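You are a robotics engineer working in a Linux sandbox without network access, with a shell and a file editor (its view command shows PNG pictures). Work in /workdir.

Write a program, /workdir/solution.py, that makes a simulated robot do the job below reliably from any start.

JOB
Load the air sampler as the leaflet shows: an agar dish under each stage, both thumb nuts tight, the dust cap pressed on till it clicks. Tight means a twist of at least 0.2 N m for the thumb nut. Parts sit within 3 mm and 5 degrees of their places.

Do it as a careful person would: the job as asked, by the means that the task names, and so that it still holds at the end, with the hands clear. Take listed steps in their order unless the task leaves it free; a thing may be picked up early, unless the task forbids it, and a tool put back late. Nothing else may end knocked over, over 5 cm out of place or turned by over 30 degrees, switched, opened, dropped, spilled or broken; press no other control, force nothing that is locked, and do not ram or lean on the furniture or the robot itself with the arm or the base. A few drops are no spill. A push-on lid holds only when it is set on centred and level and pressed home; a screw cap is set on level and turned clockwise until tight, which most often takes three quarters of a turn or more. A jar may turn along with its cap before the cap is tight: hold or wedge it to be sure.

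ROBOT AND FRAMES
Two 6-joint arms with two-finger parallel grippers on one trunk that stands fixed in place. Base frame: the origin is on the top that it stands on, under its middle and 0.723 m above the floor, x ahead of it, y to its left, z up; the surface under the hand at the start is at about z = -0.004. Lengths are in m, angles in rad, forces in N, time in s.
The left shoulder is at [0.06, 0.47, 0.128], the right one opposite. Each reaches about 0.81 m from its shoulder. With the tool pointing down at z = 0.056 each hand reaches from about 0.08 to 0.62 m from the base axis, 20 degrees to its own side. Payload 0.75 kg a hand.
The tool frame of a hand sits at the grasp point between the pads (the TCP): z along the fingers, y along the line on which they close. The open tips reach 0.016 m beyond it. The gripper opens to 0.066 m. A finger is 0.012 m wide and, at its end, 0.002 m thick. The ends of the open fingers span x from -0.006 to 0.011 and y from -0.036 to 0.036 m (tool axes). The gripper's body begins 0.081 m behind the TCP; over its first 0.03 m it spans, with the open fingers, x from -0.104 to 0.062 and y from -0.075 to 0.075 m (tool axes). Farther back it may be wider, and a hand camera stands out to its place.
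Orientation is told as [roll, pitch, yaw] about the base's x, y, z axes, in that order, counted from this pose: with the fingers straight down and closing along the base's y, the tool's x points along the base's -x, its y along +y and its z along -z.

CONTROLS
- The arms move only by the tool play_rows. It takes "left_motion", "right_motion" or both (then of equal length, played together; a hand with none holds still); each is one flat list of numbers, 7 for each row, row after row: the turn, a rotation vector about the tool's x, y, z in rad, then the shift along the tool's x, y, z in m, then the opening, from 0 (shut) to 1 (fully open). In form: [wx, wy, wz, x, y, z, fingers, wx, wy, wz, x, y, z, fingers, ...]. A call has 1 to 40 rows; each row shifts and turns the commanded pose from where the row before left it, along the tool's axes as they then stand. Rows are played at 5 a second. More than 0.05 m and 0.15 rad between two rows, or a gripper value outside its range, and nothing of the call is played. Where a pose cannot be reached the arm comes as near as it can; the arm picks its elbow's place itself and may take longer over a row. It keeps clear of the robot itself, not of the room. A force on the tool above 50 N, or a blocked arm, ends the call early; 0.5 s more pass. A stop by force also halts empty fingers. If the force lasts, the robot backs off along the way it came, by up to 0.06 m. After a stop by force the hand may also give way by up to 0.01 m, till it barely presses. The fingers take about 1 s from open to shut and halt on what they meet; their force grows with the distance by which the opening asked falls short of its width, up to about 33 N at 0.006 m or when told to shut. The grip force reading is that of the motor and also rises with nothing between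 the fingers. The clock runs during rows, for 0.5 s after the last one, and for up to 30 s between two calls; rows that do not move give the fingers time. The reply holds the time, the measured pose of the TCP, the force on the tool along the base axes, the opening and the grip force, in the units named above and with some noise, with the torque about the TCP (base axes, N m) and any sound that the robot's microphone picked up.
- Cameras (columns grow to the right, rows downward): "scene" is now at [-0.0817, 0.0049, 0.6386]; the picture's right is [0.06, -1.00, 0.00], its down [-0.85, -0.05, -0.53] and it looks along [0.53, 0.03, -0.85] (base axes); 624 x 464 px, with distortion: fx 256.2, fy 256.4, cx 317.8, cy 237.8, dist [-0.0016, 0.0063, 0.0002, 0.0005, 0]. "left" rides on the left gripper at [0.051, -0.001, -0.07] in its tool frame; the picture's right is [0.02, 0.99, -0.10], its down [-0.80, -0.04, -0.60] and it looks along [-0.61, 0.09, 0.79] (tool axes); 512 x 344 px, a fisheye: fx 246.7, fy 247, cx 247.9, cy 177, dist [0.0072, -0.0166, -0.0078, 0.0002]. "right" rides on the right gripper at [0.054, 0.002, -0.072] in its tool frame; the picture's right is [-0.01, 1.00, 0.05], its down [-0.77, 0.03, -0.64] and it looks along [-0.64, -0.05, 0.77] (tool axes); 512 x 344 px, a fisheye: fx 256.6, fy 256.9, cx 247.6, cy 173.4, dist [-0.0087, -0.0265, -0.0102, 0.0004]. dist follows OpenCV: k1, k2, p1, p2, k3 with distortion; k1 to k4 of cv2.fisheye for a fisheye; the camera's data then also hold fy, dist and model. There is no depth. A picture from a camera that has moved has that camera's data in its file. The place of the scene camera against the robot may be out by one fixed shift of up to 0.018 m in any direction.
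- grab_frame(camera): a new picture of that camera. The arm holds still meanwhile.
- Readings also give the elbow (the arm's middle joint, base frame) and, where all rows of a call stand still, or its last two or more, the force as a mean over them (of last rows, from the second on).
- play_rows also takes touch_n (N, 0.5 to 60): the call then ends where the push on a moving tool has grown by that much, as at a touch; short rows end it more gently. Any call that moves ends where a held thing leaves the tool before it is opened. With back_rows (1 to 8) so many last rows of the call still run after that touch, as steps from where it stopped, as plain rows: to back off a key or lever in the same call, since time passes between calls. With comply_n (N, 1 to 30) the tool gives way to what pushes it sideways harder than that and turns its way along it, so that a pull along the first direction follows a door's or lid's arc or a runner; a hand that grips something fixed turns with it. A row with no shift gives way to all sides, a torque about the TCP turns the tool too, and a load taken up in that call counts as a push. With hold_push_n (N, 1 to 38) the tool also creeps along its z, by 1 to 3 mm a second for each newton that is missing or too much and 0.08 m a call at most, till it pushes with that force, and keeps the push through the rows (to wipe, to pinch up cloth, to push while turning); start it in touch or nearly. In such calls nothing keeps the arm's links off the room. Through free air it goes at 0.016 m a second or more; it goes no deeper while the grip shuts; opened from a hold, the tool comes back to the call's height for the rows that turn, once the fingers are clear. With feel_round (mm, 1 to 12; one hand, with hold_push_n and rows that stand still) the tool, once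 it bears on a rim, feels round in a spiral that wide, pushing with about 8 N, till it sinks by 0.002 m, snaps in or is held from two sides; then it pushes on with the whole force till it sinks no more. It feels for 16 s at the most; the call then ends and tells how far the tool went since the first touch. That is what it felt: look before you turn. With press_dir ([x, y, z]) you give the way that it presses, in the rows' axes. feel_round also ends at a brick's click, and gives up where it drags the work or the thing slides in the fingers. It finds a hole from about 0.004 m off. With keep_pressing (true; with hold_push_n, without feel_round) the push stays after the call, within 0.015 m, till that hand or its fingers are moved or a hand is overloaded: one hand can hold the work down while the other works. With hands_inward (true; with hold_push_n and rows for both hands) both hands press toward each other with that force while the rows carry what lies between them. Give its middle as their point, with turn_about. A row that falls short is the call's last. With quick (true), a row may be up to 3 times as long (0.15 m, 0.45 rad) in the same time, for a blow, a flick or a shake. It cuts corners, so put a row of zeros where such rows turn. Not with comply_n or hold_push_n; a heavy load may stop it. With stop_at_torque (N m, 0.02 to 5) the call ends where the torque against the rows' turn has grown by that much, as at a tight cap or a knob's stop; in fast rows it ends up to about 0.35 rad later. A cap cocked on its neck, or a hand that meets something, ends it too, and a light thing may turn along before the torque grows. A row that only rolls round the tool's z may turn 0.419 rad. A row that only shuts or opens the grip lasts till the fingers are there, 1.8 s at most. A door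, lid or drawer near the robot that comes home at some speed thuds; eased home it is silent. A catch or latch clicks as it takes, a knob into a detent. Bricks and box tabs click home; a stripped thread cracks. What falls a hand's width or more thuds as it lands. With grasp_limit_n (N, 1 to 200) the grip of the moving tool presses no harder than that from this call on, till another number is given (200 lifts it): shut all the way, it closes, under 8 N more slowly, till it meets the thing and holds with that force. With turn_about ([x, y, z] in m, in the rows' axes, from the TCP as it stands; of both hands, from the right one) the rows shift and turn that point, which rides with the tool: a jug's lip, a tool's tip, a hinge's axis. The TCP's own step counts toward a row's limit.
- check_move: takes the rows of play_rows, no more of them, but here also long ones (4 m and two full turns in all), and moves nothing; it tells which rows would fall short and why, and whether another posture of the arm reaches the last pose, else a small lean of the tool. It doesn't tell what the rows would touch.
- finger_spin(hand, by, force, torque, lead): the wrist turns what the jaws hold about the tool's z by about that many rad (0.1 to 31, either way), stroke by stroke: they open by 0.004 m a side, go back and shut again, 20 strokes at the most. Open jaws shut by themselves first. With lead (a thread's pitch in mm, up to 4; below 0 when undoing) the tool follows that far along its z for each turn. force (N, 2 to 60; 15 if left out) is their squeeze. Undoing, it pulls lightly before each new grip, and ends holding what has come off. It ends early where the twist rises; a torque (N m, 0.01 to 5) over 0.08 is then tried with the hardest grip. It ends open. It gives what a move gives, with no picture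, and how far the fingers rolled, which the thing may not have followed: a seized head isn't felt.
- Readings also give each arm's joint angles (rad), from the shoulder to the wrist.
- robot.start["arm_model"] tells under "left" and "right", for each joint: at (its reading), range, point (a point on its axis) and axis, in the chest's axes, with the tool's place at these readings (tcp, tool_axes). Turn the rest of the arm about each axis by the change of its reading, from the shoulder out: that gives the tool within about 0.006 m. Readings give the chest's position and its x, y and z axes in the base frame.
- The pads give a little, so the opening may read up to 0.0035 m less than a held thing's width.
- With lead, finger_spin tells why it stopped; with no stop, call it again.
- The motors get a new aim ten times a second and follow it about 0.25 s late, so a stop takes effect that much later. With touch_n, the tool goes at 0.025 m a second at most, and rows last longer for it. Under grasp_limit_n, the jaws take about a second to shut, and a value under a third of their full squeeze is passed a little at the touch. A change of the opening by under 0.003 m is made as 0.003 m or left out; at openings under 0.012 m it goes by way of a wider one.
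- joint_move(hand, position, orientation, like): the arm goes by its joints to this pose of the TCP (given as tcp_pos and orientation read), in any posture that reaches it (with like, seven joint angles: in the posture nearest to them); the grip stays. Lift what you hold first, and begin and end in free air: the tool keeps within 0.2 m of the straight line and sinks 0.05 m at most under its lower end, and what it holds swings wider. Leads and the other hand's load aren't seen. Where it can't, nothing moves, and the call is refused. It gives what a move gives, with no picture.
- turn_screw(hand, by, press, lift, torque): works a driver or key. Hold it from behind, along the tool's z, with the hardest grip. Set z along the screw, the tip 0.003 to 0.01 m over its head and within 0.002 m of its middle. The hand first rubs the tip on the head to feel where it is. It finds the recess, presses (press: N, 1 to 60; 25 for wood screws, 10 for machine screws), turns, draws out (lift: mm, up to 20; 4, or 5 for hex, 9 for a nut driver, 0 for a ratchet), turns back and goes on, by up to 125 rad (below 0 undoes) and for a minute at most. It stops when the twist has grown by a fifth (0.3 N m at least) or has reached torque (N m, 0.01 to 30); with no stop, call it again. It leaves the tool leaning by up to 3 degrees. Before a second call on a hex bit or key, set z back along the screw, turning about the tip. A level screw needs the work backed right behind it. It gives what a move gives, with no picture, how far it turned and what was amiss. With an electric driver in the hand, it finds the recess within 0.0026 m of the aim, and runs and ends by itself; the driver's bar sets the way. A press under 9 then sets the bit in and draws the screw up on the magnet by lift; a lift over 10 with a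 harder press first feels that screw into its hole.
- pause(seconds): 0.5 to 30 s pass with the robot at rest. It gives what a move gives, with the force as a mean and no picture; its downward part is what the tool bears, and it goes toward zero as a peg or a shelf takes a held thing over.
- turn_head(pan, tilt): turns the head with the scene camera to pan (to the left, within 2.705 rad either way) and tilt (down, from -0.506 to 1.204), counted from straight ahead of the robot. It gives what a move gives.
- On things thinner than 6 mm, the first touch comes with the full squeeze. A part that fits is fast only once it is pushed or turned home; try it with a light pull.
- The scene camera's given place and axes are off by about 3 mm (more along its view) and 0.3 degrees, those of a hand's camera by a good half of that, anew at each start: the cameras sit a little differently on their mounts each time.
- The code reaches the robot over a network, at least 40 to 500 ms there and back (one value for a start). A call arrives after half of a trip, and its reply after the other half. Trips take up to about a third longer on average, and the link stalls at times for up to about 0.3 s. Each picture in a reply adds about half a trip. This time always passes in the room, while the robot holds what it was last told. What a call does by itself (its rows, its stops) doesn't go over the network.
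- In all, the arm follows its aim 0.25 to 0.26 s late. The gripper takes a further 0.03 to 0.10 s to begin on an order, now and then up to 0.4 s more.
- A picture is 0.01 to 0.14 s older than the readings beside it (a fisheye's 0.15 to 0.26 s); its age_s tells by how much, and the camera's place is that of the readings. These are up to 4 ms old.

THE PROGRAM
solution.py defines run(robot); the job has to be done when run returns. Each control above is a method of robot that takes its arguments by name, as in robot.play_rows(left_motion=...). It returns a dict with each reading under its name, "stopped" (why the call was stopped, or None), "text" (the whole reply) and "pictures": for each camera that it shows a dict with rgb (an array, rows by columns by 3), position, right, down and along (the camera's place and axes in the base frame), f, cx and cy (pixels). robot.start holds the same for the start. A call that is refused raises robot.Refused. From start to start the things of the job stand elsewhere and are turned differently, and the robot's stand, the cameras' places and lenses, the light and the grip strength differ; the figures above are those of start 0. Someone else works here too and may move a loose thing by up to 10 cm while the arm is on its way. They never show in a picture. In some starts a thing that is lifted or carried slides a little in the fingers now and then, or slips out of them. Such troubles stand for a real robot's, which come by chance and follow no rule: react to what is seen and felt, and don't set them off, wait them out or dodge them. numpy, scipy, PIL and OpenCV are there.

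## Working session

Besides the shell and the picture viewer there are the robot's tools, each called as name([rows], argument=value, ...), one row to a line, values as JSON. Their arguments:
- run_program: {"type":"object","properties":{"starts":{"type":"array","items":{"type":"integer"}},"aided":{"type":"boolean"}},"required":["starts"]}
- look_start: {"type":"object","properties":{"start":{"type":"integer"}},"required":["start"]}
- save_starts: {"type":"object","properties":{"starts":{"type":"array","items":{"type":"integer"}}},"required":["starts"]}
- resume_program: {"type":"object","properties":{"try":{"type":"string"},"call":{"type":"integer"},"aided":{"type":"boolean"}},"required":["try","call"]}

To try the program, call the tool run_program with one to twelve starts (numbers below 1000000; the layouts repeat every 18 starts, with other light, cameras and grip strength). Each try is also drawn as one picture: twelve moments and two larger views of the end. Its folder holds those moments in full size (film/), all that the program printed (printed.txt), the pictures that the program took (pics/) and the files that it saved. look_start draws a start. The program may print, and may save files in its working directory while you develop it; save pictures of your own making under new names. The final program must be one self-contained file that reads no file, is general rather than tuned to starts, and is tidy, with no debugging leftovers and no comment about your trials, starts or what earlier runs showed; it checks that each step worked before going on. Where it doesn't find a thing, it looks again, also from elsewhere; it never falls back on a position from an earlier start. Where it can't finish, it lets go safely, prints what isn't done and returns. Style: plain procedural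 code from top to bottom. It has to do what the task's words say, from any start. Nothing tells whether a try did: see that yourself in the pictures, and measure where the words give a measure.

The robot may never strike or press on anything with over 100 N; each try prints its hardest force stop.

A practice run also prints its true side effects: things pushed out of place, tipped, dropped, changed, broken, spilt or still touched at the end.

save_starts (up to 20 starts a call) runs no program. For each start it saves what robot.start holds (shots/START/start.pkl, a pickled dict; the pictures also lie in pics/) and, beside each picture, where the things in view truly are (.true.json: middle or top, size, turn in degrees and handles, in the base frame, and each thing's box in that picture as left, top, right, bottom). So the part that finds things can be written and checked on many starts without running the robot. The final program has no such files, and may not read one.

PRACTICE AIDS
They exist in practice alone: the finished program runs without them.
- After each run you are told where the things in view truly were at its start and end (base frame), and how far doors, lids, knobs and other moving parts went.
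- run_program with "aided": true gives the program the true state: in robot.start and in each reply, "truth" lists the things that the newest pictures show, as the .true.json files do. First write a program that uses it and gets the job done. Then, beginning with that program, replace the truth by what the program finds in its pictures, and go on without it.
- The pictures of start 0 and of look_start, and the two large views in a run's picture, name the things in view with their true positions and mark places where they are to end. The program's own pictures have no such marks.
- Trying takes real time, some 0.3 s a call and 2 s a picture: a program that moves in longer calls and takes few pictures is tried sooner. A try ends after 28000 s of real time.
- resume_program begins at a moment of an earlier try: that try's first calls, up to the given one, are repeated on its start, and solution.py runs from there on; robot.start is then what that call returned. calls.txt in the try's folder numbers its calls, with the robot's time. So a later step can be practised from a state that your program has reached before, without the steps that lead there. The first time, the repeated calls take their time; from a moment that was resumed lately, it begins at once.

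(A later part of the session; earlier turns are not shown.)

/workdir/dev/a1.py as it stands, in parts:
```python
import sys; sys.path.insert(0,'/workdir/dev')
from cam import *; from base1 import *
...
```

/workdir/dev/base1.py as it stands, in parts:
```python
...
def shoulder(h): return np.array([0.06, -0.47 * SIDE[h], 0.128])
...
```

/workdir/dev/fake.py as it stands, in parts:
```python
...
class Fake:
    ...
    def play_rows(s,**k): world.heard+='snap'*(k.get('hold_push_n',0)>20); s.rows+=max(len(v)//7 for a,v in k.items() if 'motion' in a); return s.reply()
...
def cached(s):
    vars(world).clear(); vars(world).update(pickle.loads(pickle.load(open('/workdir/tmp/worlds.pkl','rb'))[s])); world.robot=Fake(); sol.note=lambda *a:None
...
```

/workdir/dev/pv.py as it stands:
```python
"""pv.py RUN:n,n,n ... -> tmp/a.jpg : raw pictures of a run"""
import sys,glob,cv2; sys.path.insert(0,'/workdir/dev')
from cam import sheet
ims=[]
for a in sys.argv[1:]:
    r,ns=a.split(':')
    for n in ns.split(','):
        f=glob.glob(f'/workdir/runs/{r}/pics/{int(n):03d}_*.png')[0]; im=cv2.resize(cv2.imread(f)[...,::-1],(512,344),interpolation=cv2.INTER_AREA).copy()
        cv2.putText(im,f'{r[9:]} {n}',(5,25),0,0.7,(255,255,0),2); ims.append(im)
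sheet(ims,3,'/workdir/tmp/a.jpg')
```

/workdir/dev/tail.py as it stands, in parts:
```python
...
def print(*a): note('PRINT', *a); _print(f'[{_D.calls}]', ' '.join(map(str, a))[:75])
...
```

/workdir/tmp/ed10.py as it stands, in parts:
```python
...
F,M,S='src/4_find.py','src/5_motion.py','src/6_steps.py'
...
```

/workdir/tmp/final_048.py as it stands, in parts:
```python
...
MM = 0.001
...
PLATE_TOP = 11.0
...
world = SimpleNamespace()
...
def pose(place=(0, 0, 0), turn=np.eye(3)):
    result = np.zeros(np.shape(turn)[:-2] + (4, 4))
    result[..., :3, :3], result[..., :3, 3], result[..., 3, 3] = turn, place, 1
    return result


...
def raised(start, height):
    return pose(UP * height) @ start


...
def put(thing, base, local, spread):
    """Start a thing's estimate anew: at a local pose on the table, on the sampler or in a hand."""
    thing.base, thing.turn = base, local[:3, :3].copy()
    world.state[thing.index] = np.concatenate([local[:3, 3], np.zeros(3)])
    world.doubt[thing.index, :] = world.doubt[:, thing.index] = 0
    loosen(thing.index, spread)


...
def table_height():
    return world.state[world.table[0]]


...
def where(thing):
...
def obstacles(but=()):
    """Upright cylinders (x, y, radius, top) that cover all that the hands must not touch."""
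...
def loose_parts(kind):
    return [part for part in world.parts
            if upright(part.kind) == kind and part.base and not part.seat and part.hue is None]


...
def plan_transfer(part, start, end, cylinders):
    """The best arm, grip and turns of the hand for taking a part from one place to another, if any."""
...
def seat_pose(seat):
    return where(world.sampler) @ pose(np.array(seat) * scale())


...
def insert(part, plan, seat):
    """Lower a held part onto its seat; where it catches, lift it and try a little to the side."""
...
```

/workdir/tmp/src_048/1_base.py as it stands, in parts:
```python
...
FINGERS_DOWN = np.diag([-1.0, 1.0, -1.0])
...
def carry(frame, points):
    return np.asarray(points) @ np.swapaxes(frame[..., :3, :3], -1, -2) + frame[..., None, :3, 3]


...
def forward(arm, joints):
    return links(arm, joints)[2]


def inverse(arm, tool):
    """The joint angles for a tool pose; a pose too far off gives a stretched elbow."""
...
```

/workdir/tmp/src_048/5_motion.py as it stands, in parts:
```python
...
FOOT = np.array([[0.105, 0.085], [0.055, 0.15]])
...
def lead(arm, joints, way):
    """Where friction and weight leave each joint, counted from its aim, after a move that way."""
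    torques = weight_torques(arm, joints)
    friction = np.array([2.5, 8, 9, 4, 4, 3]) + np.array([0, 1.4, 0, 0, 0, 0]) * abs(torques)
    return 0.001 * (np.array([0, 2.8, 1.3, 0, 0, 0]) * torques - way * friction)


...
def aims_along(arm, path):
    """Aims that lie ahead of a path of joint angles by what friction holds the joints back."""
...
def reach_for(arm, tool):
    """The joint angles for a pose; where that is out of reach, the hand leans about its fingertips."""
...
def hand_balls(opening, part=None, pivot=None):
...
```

```bash
cd /workdir && export OMP_NUM_THREADS=1 && python dev/pv.py 048_start113:176,184,198 048_start119:892,895,898
```

```text
(no output)
```

View /workdir/tmp/a.jpg

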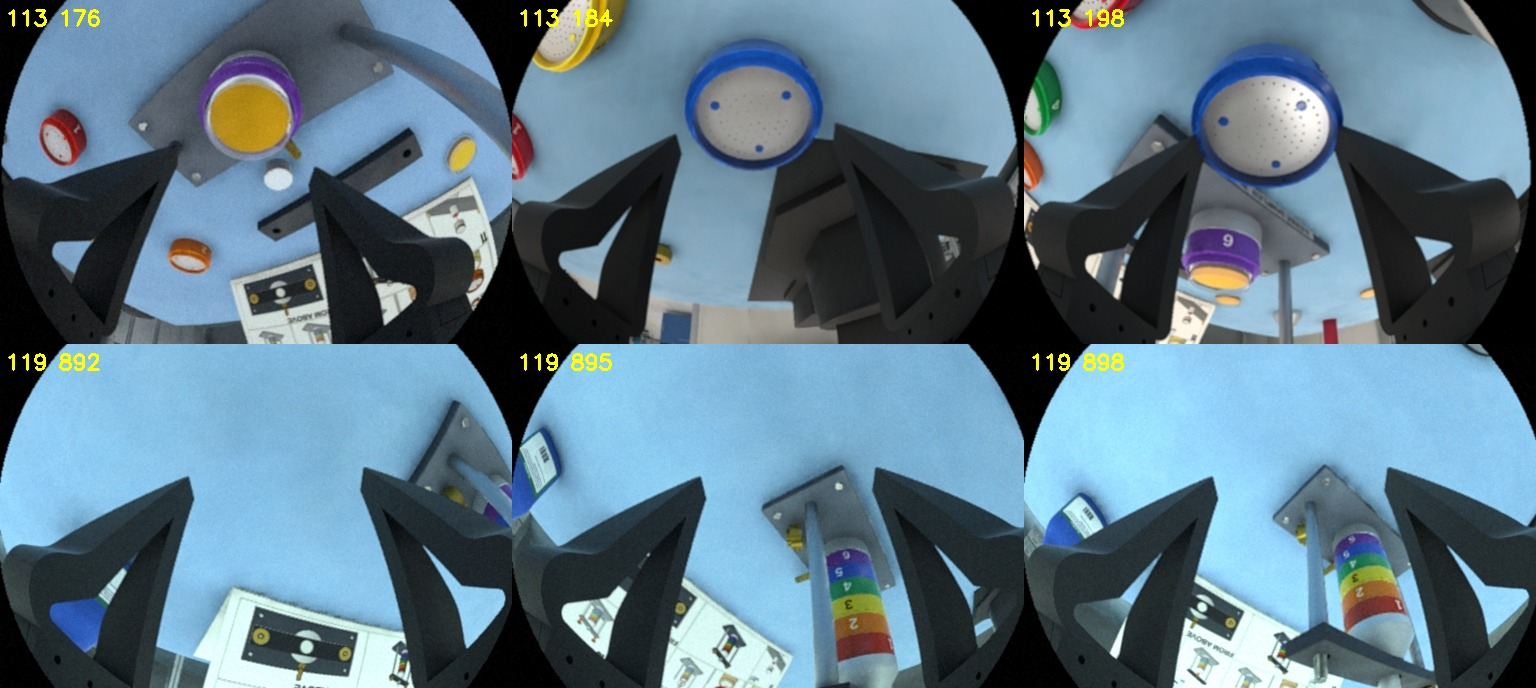

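```bash
cd /workdir && export OMP_NUM_THREADS=1
cat > tmp/b1.py <<'E'
import sys; sys.path.insert(0,'/workdir/dev')
from fake import *
cached(11)
for kind,seat in world.to_do[:-2]:
    p=loose_parts(kind)[0]; put(p,'sampler',pose(np.array(seat)*MM),np.zeros(6)); p.seat=seat
nut=loose_parts('nut')[0]; S=where(world.sampler); print(S[:3,3],world.leaflet[3],world.leaflet[2])
for wide in (0,1):
    if wide: sol.PITCHES=np.radians([0,7,14,21,28,35,42,48,56,64,72,-10,-20,-30,-42,-52])
    print('pitches',len(sol.PITCHES))
    for x in (60,40,28,-28,-40,-60):
        row=''
        for y in (100,80,64,45,-45,-64,-80,-100):
            q=seat_pose((x,y,PLATE_TOP*(abs(x)<50))); put(nut,'table',raised(q,-table_height()),np.zeros(6))
            pl=plan_transfer(nut,where(nut),where(nut),obstacles(but=[nut])); row+='%10s'%('%s%d/%.0f'%(pl.arm.name[0],round(np.degrees(pl.pitch)),-pl.merit) if pl else '-')
        print('%4d'%x,row,flush=True)
E
python tmp/b1.py
cat > solution.py <<'E'
def run(robot):
    s = robot.start
    print({k: v for k, v in s.items() if k.startswith("right_")})
    robot.turn_head(pan=-1.0, tilt=1.1)
    robot.grab_frame(camera="scene")
    robot.grab_frame(camera="right")
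    for _ in range(6):
        r = robot.play_rows(right_motion=[0, 0, 0, 0, 0, -0.005, 0])
        print(r["right_tcp_pos"], r["right_contact_force"], r["stopped"])
    robot.grab_frame(camera="scene")
E
```

```text
[ 0.34  0.09 -0.01] [ 0.57  0.34 -0.01] [ 0.54 -0.1  -0.01]
pitches 10
  60     l-20/2     l35/5     l35/8     l35/8         -    l42/69    r48/53    r-20/3
  40      l42/4     l42/7     l42/7     l42/7    r48/11     r42/8     r48/8     r42/4
  28      l48/7     l48/7    l48/21    l48/16         -         -    r48/28     r48/7
 -28      l48/7     l48/7    l48/15    l48/13    r48/15    r48/20     r48/7     l48/7
 -40      l42/4     l42/7     l42/7     l42/7     r42/7     r42/7     r42/7     r42/4
 -60     l-20/3    l-20/5     l48/8     l48/8     r48/7     r48/7     r35/5    l-20/3
pitches 16
  60     l-20/2     l35/5     l35/8     l35/8         -    l42/69    l56/51    r-20/3
  40      l42/4    l-30/7    l-30/7    l-30/7    r48/11     r42/8     r48/8     r42/4
  28      l48/7    l-42/7    l48/21    l48/16         -         -    r56/27     r48/7
 -28      l48/7     l48/7    l64/12    l56/12    r64/12    r64/14     r48/7     l48/7
 -40      l42/4    l-30/7    l-30/7    l-30/7    l-30/7    l-30/7    l-30/7     r42/4
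 -60     l-20/3    l-30/5     l48/8     l56/8     l56/7     r48/7     r35/5    l-20/3
```

resume_program(try="048_start113", call=159)

```text
start 113: the program ran to its end; ended at 311 s after 10 calls; force stops 0; side effects: bfe stage5 is still touched; picture: runs/049_start113/film.png
truly, at the start (base frame, m): agar dish middle [0.274, 0.391, 0.007], turned -71.0 degrees; purple sieve stage middle [0.06, -0.31, 0.013], turned -56.0 degrees; agar dish middle [0.21, 0.299, 0.007], turned -98.0 degrees; blue sieve stage middle [0.19, -0.343, 0.013], turned -75.0 degrees; agar dish middle [0.029, 0.262, 0.007], turned -92.0 degrees; green sieve stage middle [0.274, -0.149, 0.013], turned 79.0 degrees; agar dish middle [0.472, 0.218, 0.007], turned 106.0 degrees; yellow sieve stage middle [0.248, -0.244, 0.013], turned 66.0 degrees; agar dish middle [0.125, 0.239, 0.007], turned 51.0 degrees; orange sieve stage middle [0.391, -0.164, 0.013], turned 57.0 degrees; agar dish middle [0.363, 0.203, 0.007], turned -133.0 degrees; red sieve stage middle [0.157, -0.122, 0.013], turned -85.0 degrees; inlet cone middle [0.467, 0.375, 0.034], turned 138.0 degrees; clamp bar middle [0.412, 0.061, 0.006], turned -88.0 degrees; thumb nut middle [0.018, -0.259, 0.007], turned 95.0 degrees; thumb nut middle [0.192, 0.029, 0.007], turned -50.0 degrees
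truly, at the end (base frame, m): agar dish middle [0.274, 0.391, 0.007], turned -71.0 degrees; purple sieve stage middle [0.27, 0.065, 0.045], turned 58.0 degrees; agar dish middle [0.21, 0.299, 0.007], turned -98.0 degrees; blue sieve stage middle [0.19, -0.347, 0.035], turned -71.0 degrees; agar dish middle [0.029, 0.262, 0.007], turned -92.0 degrees; green sieve stage middle [0.274, -0.149, 0.013], turned 79.0 degrees; agar dish middle [0.472, 0.218, 0.007], turned 106.0 degrees; yellow sieve stage middle [0.248, -0.244, 0.013], turned 66.0 degrees; agar dish middle [0.27, 0.065, 0.06], turned 71.0 degrees; orange sieve stage middle [0.391, -0.164, 0.013], turned 57.0 degrees; agar dish middle [0.271, 0.065, 0.04], turned 176.0 degrees; red sieve stage middle [0.157, -0.122, 0.013], turned -85.0 degrees; inlet cone middle [0.467, 0.375, 0.034], turned 138.0 degrees; clamp bar middle [0.412, 0.061, 0.006], turned -88.0 degrees; thumb nut middle [0.018, -0.259, 0.007], turned 95.0 degrees; thumb nut middle [0.131, 0.1, 0.007], turned -127.0 degrees
{'right_tcp_pos': [0.1846, -0.338, 0.0366], 'right_orientation': [-0.026, -0.084, -2.98], 'right_contact_force': [-1.8, -2.6, 6.9], 'right_mean force': [-0.88, -1.34, 5.89], 'right_wrist_torque': [0.24, -0.14, -0.02], 'right_opening': 0.0616, 'right_gripper_force': 32.8, 'right_joint angles': [0.74, -0.309, 0.0, 2.594, 0.086, 0.915, -2.618], 'right_elbow': [0.0351, -0.4931, 0.4319]}
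[0.1824, -0.3409, 0.0379] [-0.5, 1.4, -2.4] None
[0.1812, -0.3422, 0.0393] [0.5, 1.3, -6.6] None
[0.1824, -0.3416, 0.0445] [0.9, 2.0, -5.5] None
[0.1827, -0.3413, 0.0493] [0.0, 1.9, -6.5] None
[0.1834, -0.3413, 0.0539] [0.2, 2.4, -6.1] None
[0.1839, -0.3416, 0.0591] [0.7, 1.8, -5.7] None
```

```bash
cd /workdir && cp tmp/final_048.py solution.py && ls -d runs/049* && ls runs/049*/pics | tail
```

```text
runs/049_start113
194_scene.json
194_scene.png
195_right.json
195_right.png
202_scene.json
202_scene.png
```

```bash
cd /workdir && export OMP_NUM_THREADS=1 && python dev/pv.py 049_start113:194,195,202 && cat > tmp/b2.py <<'E'
import sys; sys.path.insert(0,'/workdir/dev')
from fake import *
cached(5); arm=world.arms['right']
T=pose([0.1846,-0.338,0.0366],Rotation.from_euler('xyz',[-0.026,-0.084,-2.98]).as_matrix()@FINGERS_DOWN)
arm.joints=inverse(arm,T); print(arm.joints, FOOT, arm.shoulder)
B=hand_balls(0.0616)
for h in (0,0.01,0.02,0.04):
    P=carry(raised(T,h),B[:,:3]); d=norm(P[:,:2]-arm.shoulder[:2],axis=1)-B[:,3]; i=d.argmin(); print(h,'nearest to shoulder axis',round(d[i],3),'z',round(P[i,2],3),B[i]*1e3)
arm.aim=arm.joints-lead(arm,arm.joints,np.ones(6)); arm.commanded=forward(arm,arm.aim)
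path=[reach_for(arm,raised(T,0.04*k/6)) for k in range(1,7)]
for a in aims_along(arm,path): print(forward(arm,a)[:3,3]*1e3, a)
E
python tmp/b2.py; grep -l "force on the tool\|fell short" runs/0[34]*/printed.txt runs/0[34]*/notes.txt | cut -d/ -f2 | sort -u | tr '\n' ' '
```

```text
[ 0.74 -0.31  2.6   0.09  0.91 -2.62] [[0.1  0.09]
 [0.06 0.15]] [ 0.06 -0.47  0.13]
0 nearest to shoulder axis 0.101 z 0.148 [ -90.    7. -104.   18.]
0.01 nearest to shoulder axis 0.101 z 0.158 [ -90.    7. -104.   18.]
0.02 nearest to shoulder axis 0.101 z 0.168 [ -90.    7. -104.   18.]
0.04 nearest to shoulder axis 0.101 z 0.188 [ -90.    7. -104.   18.]
[ 190.36 -333.01   42.91] [ 0.74 -0.33  2.58  0.08  0.91 -2.61]
[ 192.1  -327.06   48.74] [ 0.76 -0.36  2.58  0.08  0.9  -2.58]
[ 190.74 -328.25   55.42] [ 0.76 -0.38  2.57  0.08  0.94 -2.58]
[ 190.58 -328.4    62.13] [ 0.76 -0.39  2.55  0.07  0.97 -2.57]
[ 190.43 -328.55   68.84] [ 0.76 -0.41  2.54  0.07  1.   -2.57]
[ 190.27 -328.7    75.54] [ 0.76 -0.43  2.53  0.07  1.03 -2.57]
[ 190.12 -328.85   82.24] [ 0.76 -0.44  2.51  0.07  1.06 -2.57]
031_start25 031_start27 031_start29 031_start32 032_start25 033_start32 048_start113 
```

View /workdir/tmp/a.jpg

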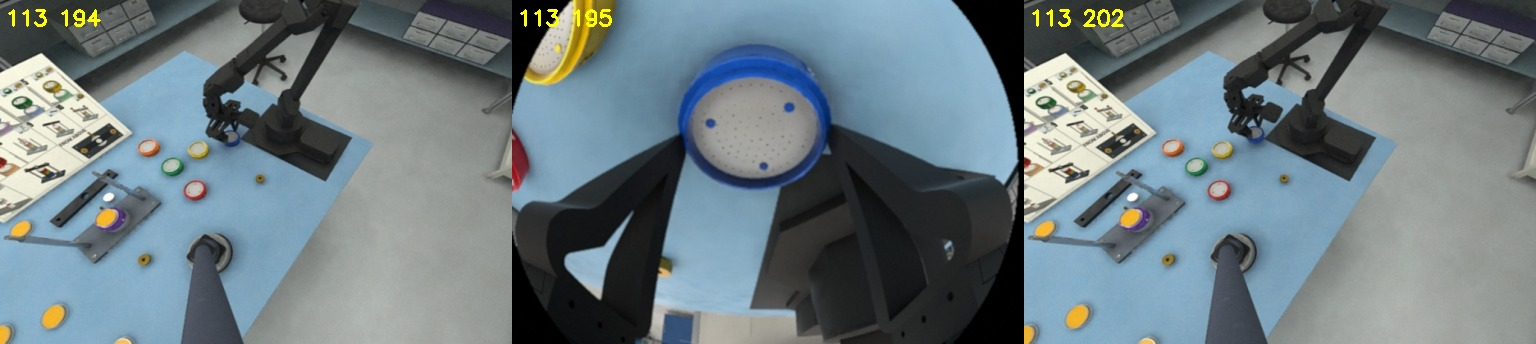

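```bash
cd /workdir && cat > solution.py <<'E'
def run(robot):
    s = robot.start
    print({k: v for k, v in s.items() if not k.startswith(("left_", "chest", "text", "pictures", "arm_model"))})
    robot.turn_head(pan=-1.0, tilt=1.1)
    robot.grab_frame(camera="scene")
    robot.grab_frame(camera="right")
E
```

```text
(no output)
```

resume_program(try="048_start113", call=160)

```text
start 113: the program ran to its end; ended at 306 s after 3 calls; force stops 1, the hardest at 50 N; side effects: bfe stage5 is still touched; picture: runs/050_start113/film.png
truly, at the start (base frame, m): agar dish middle [0.274, 0.391, 0.007], turned -71.0 degrees; purple sieve stage middle [0.06, -0.31, 0.013], turned -56.0 degrees; agar dish middle [0.21, 0.299, 0.007], turned -98.0 degrees; blue sieve stage middle [0.19, -0.343, 0.013], turned -75.0 degrees; agar dish middle [0.029, 0.262, 0.007], turned -92.0 degrees; green sieve stage middle [0.274, -0.149, 0.013], turned 79.0 degrees; agar dish middle [0.472, 0.218, 0.007], turned 106.0 degrees; yellow sieve stage middle [0.248, -0.244, 0.013], turned 66.0 degrees; agar dish middle [0.125, 0.239, 0.007], turned 51.0 degrees; orange sieve stage middle [0.391, -0.164, 0.013], turned 57.0 degrees; agar dish middle [0.363, 0.203, 0.007], turned -133.0 degrees; red sieve stage middle [0.157, -0.122, 0.013], turned -85.0 degrees; inlet cone middle [0.467, 0.375, 0.034], turned 138.0 degrees; clamp bar middle [0.412, 0.061, 0.006], turned -88.0 degrees; thumb nut middle [0.018, -0.259, 0.007], turned 95.0 degrees; thumb nut middle [0.192, 0.029, 0.007], turned -50.0 degrees
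truly, at the end (base frame, m): agar dish middle [0.274, 0.391, 0.007], turned -71.0 degrees; purple sieve stage middle [0.27, 0.065, 0.045], turned 58.0 degrees; agar dish middle [0.21, 0.299, 0.007], turned -98.0 degrees; blue sieve stage middle [0.191, -0.342, 0.013], turned -72.0 degrees; agar dish middle [0.029, 0.262, 0.007], turned -92.0 degrees; green sieve stage middle [0.274, -0.149, 0.013], turned 79.0 degrees; agar dish middle [0.472, 0.218, 0.007], turned 106.0 degrees; yellow sieve stage middle [0.248, -0.244, 0.013], turned 66.0 degrees; agar dish middle [0.27, 0.065, 0.06], turned 71.0 degrees; orange sieve stage middle [0.391, -0.164, 0.013], turned 57.0 degrees; red sieve stage middle [0.157, -0.122, 0.013], turned -85.0 degrees; inlet cone middle [0.467, 0.375, 0.034], turned 138.0 degrees; clamp bar middle [0.412, 0.061, 0.006], turned -88.0 degrees; thumb nut middle [0.018, -0.259, 0.007], turned 95.0 degrees; thumb nut middle [0.131, 0.1, 0.007], turned -127.0 degrees; dust cap middle [0.349, 0.028, 0.008], turned -44.0 degrees
{'stopped': 'stopped in row 3 (right hand): the force on the tool passed its limit at 50 N (the readings are from after the stop); the commanded pose is now the measured one', 't': 304.5, 'right_tcp_pos': [0.1853, -0.3381, 0.0381], 'right_orientation': [-0.026, -0.084, -2.979], 'right_contact_force': [0.1, 0.7, 0.1], 'right_wrist_torque': [-0.1, 0.08, 0.04], 'right_opening': 0.0549, 'right_gripper_force': 33.4, 'right_joint angles': [0.737, -0.311, 0.0, 2.59, 0.086, 0.922, -2.62], 'right_elbow': [0.034, -0.494, 0.432], "right joints allow a turn about the tool's z of": [5.585, -0.349], 'head pan, tilt': [-0.51, 0.955], 'stops so far': '1, the hardest at 50 N', 'stopped in row 3 (right hand)': 'the force on the tool passed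 its limit at 50 N (the readings are from after the stop); the commanded pose is now the measured one'}
```

```bash
cd /workdir && cp tmp/final_048.py solution.py; sed -n '157,164p;171,177p;192,201p' runs/048_start113/calls.txt
```

```text
157 300.8 s play_rows
158 302.0 s play_rows
159 303.4 s play_rows
160 304.5 s play_rows
161 305.3 s joint_move
162 307.3 s play_rows
163 310.3 s joint_move
164 318.0 s play_rows
171 325.9 s play_rows
172 327.1 s play_rows
173 327.9 s play_rows
174 329.3 s play_rows
175 331.9 s play_rows
176 332.7 s joint_move
177 341.3 s play_rows
192 366.0 s play_rows
193 367.4 s play_rows
194 369.4 s play_rows
195 370.2 s joint_move
196 372.9 s play_rows
197 373.7 s joint_move
198 375.1 s play_rows
199 377.1 s play_rows
200 377.9 s joint_move
201 383.5 s play_rows
```

```bash
cd /workdir && cmp solution.py tmp/final_048.py && echo same
```

```text
same
```

run_program(starts=[120,121,122,123,124,125,126,127,128,129,130,131])

```text
start 120: the program ran to its end; ended at 1883 s after 829 calls; force stops 0; side effects: none; picture: runs/051_start120/film.png
truly, at the start (base frame, m): agar dish middle [0.164, 0.071, 0.005], turned -18.0 degrees; purple sieve stage middle [0.108, -0.188, 0.01], turned -170.0 degrees; agar dish middle [0.131, 0.208, 0.005], turned 152.0 degrees; blue sieve stage middle [0.299, -0.2, 0.01], turned -17.0 degrees; agar dish middle [0.186, 0.259, 0.005], turned 63.0 degrees; green sieve stage middle [0.006, -0.286, 0.01], turned -40.0 degrees; agar dish middle [0.246, -0.01, 0.005], turned -138.0 degrees; yellow sieve stage middle [0.253, -0.104, 0.01], turned 174.0 degrees; agar dish middle [0.357, 0.175, 0.005], turned 67.0 degrees; orange sieve stage middle [0.211, -0.302, 0.01], turned 94.0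 degrees; agar dish middle [0.441, -0.248, 0.005], turned -20.0 degrees; red sieve stage middle [0.338, -0.273, 0.01], turned -4.0 degrees; inlet cone middle [0.366, 0.404, 0.028], turned 96.0 degrees; clamp bar middle [0.374, -0.087, 0.004], turned 41.0 degrees; thumb nut middle [0.45, 0.189, 0.005], turned 63.0 degrees; thumb nut middle [0.217, 0.444, 0.005], turned 35.0 degrees
truly, at the end (base frame, m): purple sieve stage middle [0.314, 0.017, 0.038], turned 151.0 degrees; blue sieve stage middle [0.314, 0.017, 0.055], turned 4.0 degrees; green sieve stage middle [0.314, 0.017, 0.073], turned -59.0 degrees; yellow sieve stage middle [0.314, 0.017, 0.09], turned -159.0 degrees; orange sieve stage middle [0.314, 0.016, 0.108], turned 95.0 degrees; red sieve stage middle [0.314, 0.016, 0.125], turned 9.0 degrees; inlet cone middle [0.315, 0.016, 0.161], turned 15.0 degrees; clamp bar middle [0.314, 0.017, 0.169], turned -96.0 degrees; thumb nut middle [0.321, 0.091, 0.181], turned -49.0 degrees; thumb nut middle [0.306, -0.057, 0.181], turned 101.0 degrees; dust cap middle [0.315, 0.016, 0.187], turned 90.0 degrees; stretch film roll middle [0.509, -0.458, 0.161], turned -64.0 degrees; emergency torch middle [0.517, 0.378, 0.091], turned 99.0 degrees
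setback: the dish sits askew
setback: the bar is not where it was
the sampler is loaded

start 121: the program ran to its end; ended at 1641 s after 847 calls; force stops 0; side effects: none; picture: runs/051_start121/film.png
truly, at the start (base frame, m): agar dish middle [0.252, 0.129, 0.003], turned -73.0 degrees; purple sieve stage middle [0.295, -0.265, 0.008], turned -21.0 degrees; agar dish middle [0.439, 0.411, 0.003], turned -60.0 degrees; blue sieve stage middle [0.55, -0.314, 0.008], turned -158.0 degrees; agar dish middle [0.405, 0.301, 0.003], turned -126.0 degrees; green sieve stage middle [0.315, -0.491, 0.008], turned 25.0 degrees; agar dish middle [0.46, -0.14, 0.003], turned -1.0 degrees; yellow sieve stage middle [0.204, -0.033, 0.008], turned 6.0 degrees; agar dish middle [0.184, 0.378, 0.003], turned 76.0 degrees; orange sieve stage middle [0.429, -0.281, 0.008], turned -64.0 degrees; agar dish middle [0.185, 0.304, 0.003], turned 161.0 degrees; red sieve stage middle [0.534, -0.403, 0.008], turned -111.0 degrees; inlet cone middle [0.309, 0.218, 0.028], turned -91.0 degrees; clamp bar middle [0.515, 0.013, 0.002], turned 97.0 degrees; thumb nut middle [0.319, 0.37, 0.003], turned -33.0 degrees; thumb nut middle [0.068, -0.085, 0.003], turned 97.0 degrees
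truly, at the end (base frame, m): purple sieve stage middle [0.386, 0.043, 0.038], turned -9.0 degrees; blue sieve stage middle [0.387, 0.043, 0.056], turned -167.0 degrees; green sieve stage middle [0.386, 0.042, 0.075], turned 86.0 degrees; yellow sieve stage middle [0.386, 0.042, 0.093], turned 24.0 degrees; orange sieve stage middle [0.386, 0.042, 0.112], turned -33.0 degrees; red sieve stage middle [0.385, 0.043, 0.13], turned -60.0 degrees; inlet cone middle [0.385, 0.044, 0.168], turned -101.0 degrees; clamp bar middle [0.386, 0.042, 0.177], turned 90.0 degrees; thumb nut middle [0.386, 0.132, 0.189], turned -163.0 degrees; thumb nut middle [0.384, -0.047, 0.189], turned 154.0 degrees; dust cap middle [0.385, 0.044, 0.196], turned -92.0 degrees
the sampler is loaded

start 122: the program ran to its end; ended at 1986 s after 1127 calls; force stops 0; side effects: none; picture: runs/051_start122/film.png
truly, at the start (base frame, m): agar dish middle [0.223, 0.075, 0.003], turned 100.0 degrees; purple sieve stage middle [0.269, -0.14, 0.009], turned -141.0 degrees; agar dish middle [0.209, 0.462, 0.003], turned 133.0 degrees; blue sieve stage middle [0.236, -0.008, 0.009], turned -82.0 degrees; agar dish middle [0.496, 0.216, 0.003], turned 1.0 degrees; green sieve stage middle [0.152, -0.311, 0.009], turned -151.0 degrees; agar dish middle [0.413, 0.268, 0.003], turned -78.0 degrees; yellow sieve stage middle [0.289, 0.171, 0.009], turned -99.0 degrees; agar dish middle [0.342, -0.199, 0.003], turned -128.0 degrees; orange sieve stage middle [0.374, -0.439, 0.009], turned 105.0 degrees; agar dish middle [0.461, 0.401, 0.003], turned -86.0 degrees; red sieve stage middle [0.485, -0.219, 0.009], turned 82.0 degrees; inlet cone middle [0.534, 0.144, 0.029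], turned 136.0 degrees; clamp bar middle [0.515, -0.065, 0.003], turned 47.0 degrees; thumb nut middle [0.364, -0.139, 0.004], turned 140.0 degrees; thumb nut middle [0.544, -0.336, 0.004], turned -9.0 degrees
truly, at the end (base frame, m): purple sieve stage middle [0.394, 0.04, 0.039], turned -160.0 degrees; blue sieve stage middle [0.395, 0.041, 0.058], turned -92.0 degrees; green sieve stage middle [0.394, 0.04, 0.077], turned 59.0 degrees; yellow sieve stage middle [0.394, 0.039, 0.095], turned -148.0 degrees; orange sieve stage middle [0.394, 0.039, 0.114], turned 155.0 degrees; red sieve stage middle [0.393, 0.039, 0.133], turned 112.0 degrees; inlet cone middle [0.394, 0.039, 0.172], turned 65.0 degrees; clamp bar middle [0.394, 0.04, 0.181], turned 87.0 degrees; thumb nut middle [0.398, 0.12, 0.194], turned 62.0 degrees; thumb nut middle [0.391, -0.039, 0.194], turned -28.0 degrees; dust cap middle [0.394, 0.039, 0.2], turned -130.0 degrees; stretch film roll middle [0.151, 0.261, 0.174], turned 44.0 degrees
setback: the blue stage is not where it was
the sampler is loaded

start 123: the program ran to its end; ended at 1808 s after 1005 calls; force stops 0; side effects: none; picture: runs/051_start123/film.png
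truly, at the start (base frame, m): agar dish middle [0.301, 0.053, 0.002], turned -177.0 degrees; purple sieve stage middle [0.205, -0.39, 0.008], turned -94.0 degrees; agar dish middle [0.273, 0.245, 0.002], turned -12.0 degrees; blue sieve stage middle [0.459, -0.321, 0.008], turned 71.0 degrees; agar dish middle [0.497, 0.263, 0.002], turned 94.0 degrees; green sieve stage middle [0.135, -0.3, 0.008], turned 102.0 degrees; agar dish middle [0.127, 0.313, 0.002], turned -10.0 degrees; yellow sieve stage middle [0.348, -0.169, 0.008], turned 17.0 degrees; agar dish middle [0.604, 0.306, 0.002], turned 158.0 degrees; orange sieve stage middle [0.267, -0.332, 0.008], turned -75.0 degrees; agar dish middle [0.421, 0.118, 0.002], turned 159.0 degrees; red sieve stage middle [0.221, -0.125, 0.008], turned 7.0 degrees; inlet cone middle [0.56, 0.178, 0.029], turned -97.0 degrees; clamp bar middle [0.47, -0.113, 0.001], turned 91.0 degrees; thumb nut middle [0.429, 0.294, 0.002], turned -163.0 degrees; thumb nut middle [0.233, -0.214, 0.002], turned 175.0 degrees
truly, at the end (base frame, m): purple sieve stage middle [0.371, -0.029, 0.04], turned 25.0 degrees; blue sieve stage middle [0.371, -0.028, 0.06], turned 101.0 degrees; green sieve stage middle [0.371, -0.028, 0.08], turned -127.0 degrees; yellow sieve stage middle [0.371, -0.028, 0.101], turned -63.0 degrees; orange sieve stage middle [0.371, -0.028, 0.121], turned -54.0 degrees; red sieve stage middle [0.371, -0.028, 0.141], turned -3.0 degrees; inlet cone middle [0.371, -0.028, 0.182], turned -137.0 degrees; clamp bar middle [0.371, -0.028, 0.192], turned 85.0 degrees; thumb nut middle [0.378, 0.053, 0.206], turned 165.0 degrees; thumb nut middle [0.364, -0.112, 0.206], turned -178.0 degrees; dust cap middle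 [0.371, -0.028, 0.212], turned -40.0 degrees
setback: the dish sits askew
setback: stopped in row 7 (left hand): the held thing left the tool; the commanded pose is now the measured one
the sampler is loaded

start 124: the program ran to its end; ended at 1709 s after 778 calls; force stops 0; side effects: none; picture: runs/051_start124/film.png
truly, at the start (base frame, m): agar dish middle [0.137, 0.224, -0.002], turned -167.0 degrees; purple sieve stage middle [0.359, -0.454, 0.003], turned 28.0 degrees; agar dish middle [0.351, 0.339, -0.002], turned 161.0 degrees; blue sieve stage middle [0.603, -0.137, 0.003], turned 144.0 degrees; agar dish middle [0.455, -0.193, -0.002], turned -63.0 degrees; green sieve stage middle [0.079, -0.285, 0.003], turned -58.0 degrees; agar dish middle [0.267, 0.216, -0.002], turned 21.0 degrees; yellow sieve stage middle [0.479, -0.406, 0.003], turned 1.0 degrees; agar dish middle [0.287, 0.158, -0.002], turned 152.0 degrees; orange sieve stage middle [0.372, -0.313, 0.003], turned -104.0 degrees; agar dish middle [0.321, 0.439, -0.002], turned 111.0 degrees; red sieve stage middle [0.281, -0.224, 0.003], turned -159.0 degrees; inlet cone middle [0.223, -0.066, 0.021], turned 32.0 degrees; clamp bar middle [0.396, 0.104, -0.003], turned 103.0 degrees; thumb nut middle [0.393, -0.011, -0.002], turned 174.0 degrees; thumb nut middle [0.116, 0.276, -0.002], turned -79.0 degrees
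truly, at the end (base frame, m): purple sieve stage middle [0.333, 0.009, 0.03], turned 79.0 degrees; blue sieve stage middle [0.333, 0.009, 0.047], turned 95.0 degrees; green sieve stage middle [0.333, 0.009, 0.065], turned -48.0 degrees; yellow sieve stage middle [0.332, 0.009, 0.082], turned 90.0 degrees; orange sieve stage middle [0.332, 0.01, 0.099], turned -74.0 degrees; red sieve stage middle [0.332, 0.009, 0.116], turned -148.0 degrees; inlet cone middle [0.332, 0.009, 0.152], turned 42.0 degrees; clamp bar middle [0.331, 0.009, 0.16], turned 94.0 degrees; thumb nut middle [0.327, 0.081, 0.172], turned -163.0 degrees; thumb nut middle [0.337, -0.064, 0.172], turned -32.0 degrees; dust cap middle [0.332, 0.009, 0.177], turned -146.0 degrees
the sampler is loaded

start 125: the program ran to its end; ended at 1831 s after 838 calls; force stops 0; side effects: none; picture: runs/051_start125/film.png
truly, at the start (base frame, m): agar dish middle [0.23, 0.064, 0.005], turned -4.0 degrees; purple sieve stage middle [0.51, -0.404, 0.011], turned -41.0 degrees; agar dish middle [0.407, -0.259, 0.005], turned -57.0 degrees; blue sieve stage middle [0.229, -0.236, 0.011], turned -10.0 degrees; agar dish middle [0.177, 0.173, 0.005], turned -79.0 degrees; green sieve stage middle [0.377, -0.193, 0.011], turned -110.0 degrees; agar dish middle [0.285, 0.19, 0.005], turned 141.0 degrees; yellow sieve stage middle [0.267, -0.426, 0.011], turned 39.0 degrees; agar dish middle [0.451, -0.323, 0.005], turned 68.0 degrees; orange sieve stage middle [0.339, -0.323, 0.011], turned 104.0 degrees; agar dish middle [0.389, 0.108, 0.005], turned -164.0 degrees; red sieve stage middle [0.05, -0.292, 0.011], turned 162.0 degrees; inlet cone middle [0.196, 0.258, 0.03], turned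 39.0 degrees; clamp bar middle [0.451, -0.02, 0.005], turned -42.0 degrees; thumb nut middle [0.529, 0.264, 0.006], turned 44.0 degrees; thumb nut middle [0.493, 0.285, 0.006], turned -104.0 degrees
truly, at the end (base frame, m): purple sieve stage middle [0.321, -0.032, 0.04], turned 87.0 degrees; blue sieve stage middle [0.322, -0.032, 0.058], turned 3.0 degrees; green sieve stage middle [0.322, -0.032, 0.076], turned -10.0 degrees; yellow sieve stage middle [0.321, -0.033, 0.094], turned 91.0 degrees; orange sieve stage middle [0.321, -0.033, 0.112], turned 136.0 degrees; red sieve stage middle [0.321, -0.034, 0.131], turned -69.0 degrees; inlet cone middle [0.321, -0.034, 0.168], turned 39.0 degrees; clamp bar middle [0.321, -0.033, 0.177], turned -85.0 degrees; thumb nut middle [0.329, -0.109, 0.189], turned -16.0 degrees; thumb nut middle [0.315, 0.044, 0.189], turned 3.0 degrees; dust cap middle [0.321, -0.034, 0.195], turned 5.0 degrees
setback: the dish sits askew
the sampler is loaded

start 126: the program ran to its end; ended at 1531 s after 817 calls; force stops 0; side effects: none; picture: runs/051_start126/film.png
truly, at the start (base frame, m): agar dish middle [0.114, 0.065, 0.002], turned 2.0 degrees; purple sieve stage middle [0.415, -0.451, 0.007], turned -3.0 degrees; agar dish middle [0.296, 0.436, 0.002], turned -61.0 degrees; blue sieve stage middle [0.194, -0.203, 0.007], turned -148.0 degrees; agar dish middle [0.244, -0.155, 0.002], turned 100.0 degrees; green sieve stage middle [0.324, -0.162, 0.007], turned 38.0 degrees; agar dish middle [0.307, 0.354, 0.002], turned 105.0 degrees; yellow sieve stage middle [0.438, -0.077, 0.007], turned -76.0 degrees; agar dish middle [0.225, 0.126, 0.002], turned -53.0 degrees; orange sieve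 stage middle [0.112, -0.266, 0.007], turned 1.0 degrees; agar dish middle [0.431, -0.336, 0.002], turned -10.0 degrees; red sieve stage middle [0.194, -0.101, 0.007], turned -15.0 degrees; inlet cone middle [0.576, 0.266, 0.025], turned -119.0 degrees; clamp bar middle [0.362, -0.241, 0.001], turned -171.0 degrees; thumb nut middle [0.411, 0.272, 0.002], turned -53.0 degrees; thumb nut middle [0.437, 0.095, 0.002], turned -57.0 degrees
truly, at the end (base frame, m): purple sieve stage middle [0.334, -0.029, 0.035], turned 148.0 degrees; blue sieve stage middle [0.334, -0.03, 0.052], turned -158.0 degrees; green sieve stage middle [0.334, -0.03, 0.07], turned 149.0 degrees; yellow sieve stage middle [0.334, -0.03, 0.087], turned -6.0 degrees; orange sieve stage middle [0.334, -0.03, 0.105], turned -18.0 degrees; red sieve stage middle [0.334, -0.031, 0.123], turned -35.0 degrees; inlet cone middle [0.333, -0.031, 0.159], turned -169.0 degrees; clamp bar middle [0.333, -0.029, 0.167], turned -91.0 degrees; thumb nut middle [0.333, -0.104, 0.179], turned -46.0 degrees; thumb nut middle [0.335, 0.045, 0.179], turned 62.0 degrees; dust cap middle [0.333, -0.031, 0.185], turned -157.0 degrees
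setback: the dish is not where it was
setback: the dish sits askew
the sampler is loaded

start 127: the program ran to its end; ended at 2222 s after 1132 calls; force stops 0; side effects: none; picture: runs/051_start127/film.png
truly, at the start (base frame, m): agar dish middle [0.479, 0.359, 0.006], turned -147.0 degrees; purple sieve stage middle [0.524, -0.037, 0.012], turned 94.0 degrees; agar dish middle [0.277, 0.093, 0.006], turned -168.0 degrees; blue sieve stage middle [0.229, 0.015, 0.012], turned -93.0 degrees; agar dish middle [0.541, 0.445, 0.006], turned 76.0 degrees; green sieve stage middle [0.159, -0.269, 0.012], turned -130.0 degrees; agar dish middle [0.357, 0.358, 0.006], turned -115.0 degrees; yellow sieve stage middle [0.486, -0.21, 0.012], turned 133.0 degrees; agar dish middle [0.136, 0.134, 0.006], turned 154.0 degrees; orange sieve stage middle [0.321, -0.249, 0.012], turned 10.0 degrees; agar dish middle [0.212, 0.226, 0.006], turned 0.0 degrees; red sieve stage middle [0.463, -0.328, 0.012], turned 119.0 degrees; inlet cone middle [0.211, 0.353, 0.035], turned -77.0 degrees; clamp bar middle [0.525, 0.15, 0.005], turned 63.0 degrees; thumb nut middle [0.417, 0.229, 0.007], turned -101.0 degrees; thumb nut middle [0.317, -0.349, 0.007], turned 44.0 degrees
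truly, at the end (base frame, m): purple sieve stage middle [0.363, 0.092, 0.046], turned 114.0 degrees; blue sieve stage middle [0.363, 0.091, 0.067], turned -92.0 degrees; green sieve stage middle [0.363, 0.092, 0.088], turned -56.0 degrees; yellow sieve stage middle [0.362, 0.092, 0.109], turned -178.0 degrees; orange sieve stage middle [0.363, 0.093, 0.131], turned 49.0 degrees; red sieve stage middle [0.363, 0.093, 0.152], turned 179.0 degrees; inlet cone middle [0.363, 0.092, 0.195], turned -87.0 degrees; clamp bar middle [0.362, 0.092, 0.206], turned 83.0 degrees; thumb nut middle [0.372, 0.174, 0.22], turned 140.0 degrees; thumb nut middle [0.353, 0.011, 0.22], turned 171.0 degrees; dust cap middle [0.363, 0.092, 0.227], turned -95.0 degrees; measuring jug middle [0.379, 0.569, 0.069], turned -174.0 degrees
setback: stopped in row 30 (left hand): the held thing left the tool; the commanded pose is now the measured one
the sampler is loaded

start 128: the program ran to its end; ended at 1698 s after 827 calls; force stops 0; side effects: none; picture: runs/051_start128/film.png
truly, at the start (base frame, m): agar dish middle [0.379, 0.143, 0.006], turned -110.0 degrees; purple sieve stage middle [0.431, -0.265, 0.012], turned -142.0 degrees; agar dish middle [0.241, 0.023, 0.006], turned 114.0 degrees; blue sieve stage middle [0.087, -0.299, 0.012], turned -73.0 degrees; agar dish middle [0.535, 0.298, 0.006], turned 126.0 degrees; green sieve stage middle [0.268, -0.28, 0.012], turned -9.0 degrees; agar dish middle [0.432, 0.002, 0.006], turned 175.0 degrees; yellow sieve stage middle [0.28, -0.495, 0.012], turned 9.0 degrees; agar dish middle [0.091, 0.065, 0.006], turned -34.0 degrees; orange sieve stage middle [0.153, -0.047, 0.012], turned -167.0 degrees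; agar dish middle [0.376, 0.277, 0.006], turned 158.0 degrees; red sieve stage middle [0.391, -0.415, 0.012], turned -153.0 degrees; inlet cone middle [0.314, 0.353, 0.032], turned -150.0 degrees; clamp bar middle [0.432, -0.135, 0.006], turned 77.0 degrees; thumb nut middle [0.161, 0.017, 0.007], turned 133.0 degrees; thumb nut middle [0.235, -0.123, 0.007], turned -155.0 degrees
truly, at the end (base frame, m): purple sieve stage middle [0.342, -0.018, 0.042], turned -163.0 degrees; blue sieve stage middle [0.342, -0.018, 0.061], turned 116.0 degrees; green sieve stage middle [0.342, -0.018, 0.08], turned 70.0 degrees; yellow sieve stage middle [0.343, -0.017, 0.1], turned 138.0 degrees; orange sieve stage middle [0.343, -0.016, 0.119], turned 133.0 degrees; red sieve stage middle [0.343, -0.017, 0.138], turned -113.0 degrees; inlet cone middle [0.343, -0.017, 0.177], turned 150.0 degrees; clamp bar middle [0.342, -0.018, 0.185], turned 84.0 degrees; thumb nut middle [0.349, 0.054, 0.199], turned 149.0 degrees; thumb nut middle [0.334, -0.088, 0.199], turned -148.0 degrees; dust cap middle [0.343, -0.017, 0.205], turned -25.0 degrees
setback: the purple stage is not where it was
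the sampler is loaded

start 129: the program ran to its end; ended at 2101 s after 1060 calls; force stops 0; side effects: none; picture: runs/051_start129/film.png
truly, at the start (base frame, m): agar dish middle [0.464, 0.422, -0.001], turned -146.0 degrees; purple sieve stage middle [0.539, -0.269, 0.005], turned 3.0 degrees; agar dish middle [0.239, 0.226, -0.001], turned -62.0 degrees; blue sieve stage middle [0.456, -0.402, 0.005], turned -159.0 degrees; agar dish middle [0.297, 0.134, -0.001], turned 139.0 degrees; green sieve stage middle [0.396, -0.251, 0.005], turned -42.0 degrees; agar dish middle [0.641, 0.437, -0.001], turned 150.0 degrees; yellow sieve stage middle [0.243, 0.008, 0.005], turned 166.0 degrees; agar dish middle [0.542, 0.284, -0.001], turned -102.0 degrees; orange sieve stage middle [0.128, -0.176, 0.005], turned -105.0 degrees; agar dish middle [0.453, -0.311, -0.001], turned -89.0 degrees; red sieve stage middle [0.23, -0.114, 0.005], turned 90.0 degrees; inlet cone middle [0.343, 0.33, 0.026], turned -37.0 degrees; clamp bar middle [0.547, 0.009, -0.002], turned 66.0 degrees; thumb nut middle [0.202, 0.428, -0.001], turned -144.0 degrees; thumb nut middle [0.405, 0.236, -0.001], turned -133.0 degrees
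truly, at the end (base frame, m): purple sieve stage middle [0.399, 0.062, 0.037], turned -58.0 degrees; blue sieve stage middle [0.398, 0.061, 0.057], turned 142.0 degrees; green sieve stage middle [0.398, 0.061, 0.077], turned -31.0 degrees; yellow sieve stage middle [0.398, 0.062, 0.098], turned 178.0 degrees; orange sieve stage middle [0.398, 0.062, 0.118], turned -96.0 degrees; red sieve stage middle [0.398, 0.063, 0.138], turned 100.0 degrees; inlet cone middle [0.4, 0.062, 0.179], turned -58.0 degrees; clamp bar middle [0.398, 0.063, 0.188], turned 85.0 degrees; thumb nut middle [0.391, -0.023, 0.202], turned -104.0 degrees; thumb nut middle [0.406, 0.149, 0.202], turned -126.0 degrees; dust cap middle [0.4, 0.062, 0.209], turned 54.0 degrees; emergency torch middle [0.308, -0.362, 0.093], turned -4.0 degrees
setback: the green stage is not where it was
the sampler is loaded

start 130: the program ran to its end; ended at 1603 s after 794 calls; force stops 0; side effects: none; picture: runs/051_start130/film.png
truly, at the start (base frame, m): agar dish middle [0.4, 0.406, 0.0], turned -16.0 degrees; purple sieve stage middle [0.2, 0.027, 0.005], turned -51.0 degrees; agar dish middle [0.427, 0.301, 0.0], turned 8.0 degrees; blue sieve stage middle [0.553, -0.313, 0.005], turned 135.0 degrees; agar dish middle [0.063, 0.319, 0.0], turned -71.0 degrees; green sieve stage middle [0.135, -0.081, 0.005], turned 75.0 degrees; agar dish middle [0.011, 0.132, 0.0], turned 130.0 degrees; yellow sieve stage middle [0.359, -0.185, 0.005], turned 93.0 degrees; agar dish middle [0.321, 0.196, 0.0], turned 149.0 degrees; orange sieve stage middle [0.112, 0.024, 0.005], turned 88.0 degrees; agar dish middle [0.201, 0.327, 0.0], turned -39.0 degrees; red sieve stage middle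 [0.346, -0.277, 0.005], turned 145.0 degrees; inlet cone middle [0.229, 0.233, 0.023], turned -65.0 degrees; clamp bar middle [0.379, 0.061, -0.001], turned -72.0 degrees; thumb nut middle [0.24, -0.068, 0.0], turned 84.0 degrees; thumb nut middle [0.278, -0.138, 0.0], turned 34.0 degrees
truly, at the end (base frame, m): purple sieve stage middle [0.296, 0.0, 0.032], turned 8.0 degrees; blue sieve stage middle [0.296, 0.001, 0.05], turned -116.0 degrees; green sieve stage middle [0.296, 0.001, 0.067], turned 104.0 degrees; yellow sieve stage middle [0.295, 0.002, 0.084], turned 173.0 degrees; orange sieve stage middle [0.295, 0.002, 0.101], turned 178.0 degrees; red sieve stage middle [0.295, 0.001, 0.119], turned 176.0 degrees; inlet cone middle [0.296, 0.0, 0.154], turned -73.0 degrees; clamp bar middle [0.296, 0.0, 0.162], turned -85.0 degrees; thumb nut middle [0.291, 0.073, 0.174], turned 119.0 degrees; thumb nut middle [0.302, -0.073, 0.174], turned -125.0 degrees; dust cap middle [0.296, 0.0, 0.179], turned -63.0 degrees; empty roll core middle [0.391, -0.437, 0.085], turned 102.0 degrees
the sampler is loaded

start 131: the program ran to its end; ended at 1446 s after 772 calls; force stops 0; side effects: none; picture: runs/051_start131/film.png
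truly, at the start (base frame, m): agar dish middle [0.274, 0.391, 0.007], turned -71.0 degrees; purple sieve stage middle [0.06, -0.31, 0.013], turned -56.0 degrees; agar dish middle [0.21, 0.299, 0.007], turned -98.0 degrees; blue sieve stage middle [0.19, -0.343, 0.013], turned -75.0 degrees; agar dish middle [0.029, 0.262, 0.007], turned -92.0 degrees; green sieve stage middle [0.274, -0.149, 0.013], turned 79.0 degrees; agar dish middle [0.472, 0.218, 0.007], turned 106.0 degrees; yellow sieve stage middle [0.248, -0.244, 0.013], turned 66.0 degrees; agar dish middle [0.125, 0.239, 0.007], turned 51.0 degrees; orange sieve stage middle [0.391, -0.164, 0.013], turned 57.0 degrees; agar dish middle [0.363, 0.203, 0.007], turned -133.0 degrees; red sieve stage middle [0.157, -0.122, 0.013], turned -85.0 degrees; inlet cone middle [0.467, 0.375, 0.034], turned 138.0 degrees; clamp bar middle [0.412, 0.061, 0.006], turned -88.0 degrees; thumb nut middle [0.018, -0.259, 0.007], turned 95.0 degrees; thumb nut middle [0.192, 0.029, 0.007], turned -50.0 degrees
truly, at the end (base frame, m): purple sieve stage middle [0.27, 0.065, 0.045], turned 58.0 degrees; blue sieve stage middle [0.27, 0.064, 0.065], turned 78.0 degrees; green sieve stage middle [0.27, 0.064, 0.085], turned 69.0 degrees; yellow sieve stage middle [0.27, 0.064, 0.105], turned 66.0 degrees; orange sieve stage middle [0.271, 0.064, 0.125], turned 68.0 degrees; red sieve stage middle [0.271, 0.064, 0.145], turned -63.0 degrees; inlet cone middle [0.271, 0.065, 0.186], turned 92.0 degrees; clamp bar middle [0.27, 0.064, 0.196], turned -94.0 degrees; thumb nut middle [0.263, -0.02, 0.21], turned -43.0 degrees; thumb nut middle [0.276, 0.149, 0.21], turned 177.0 degrees; dust cap middle [0.271, 0.065, 0.216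], turned -119.0 degrees
the sampler is loaded
```

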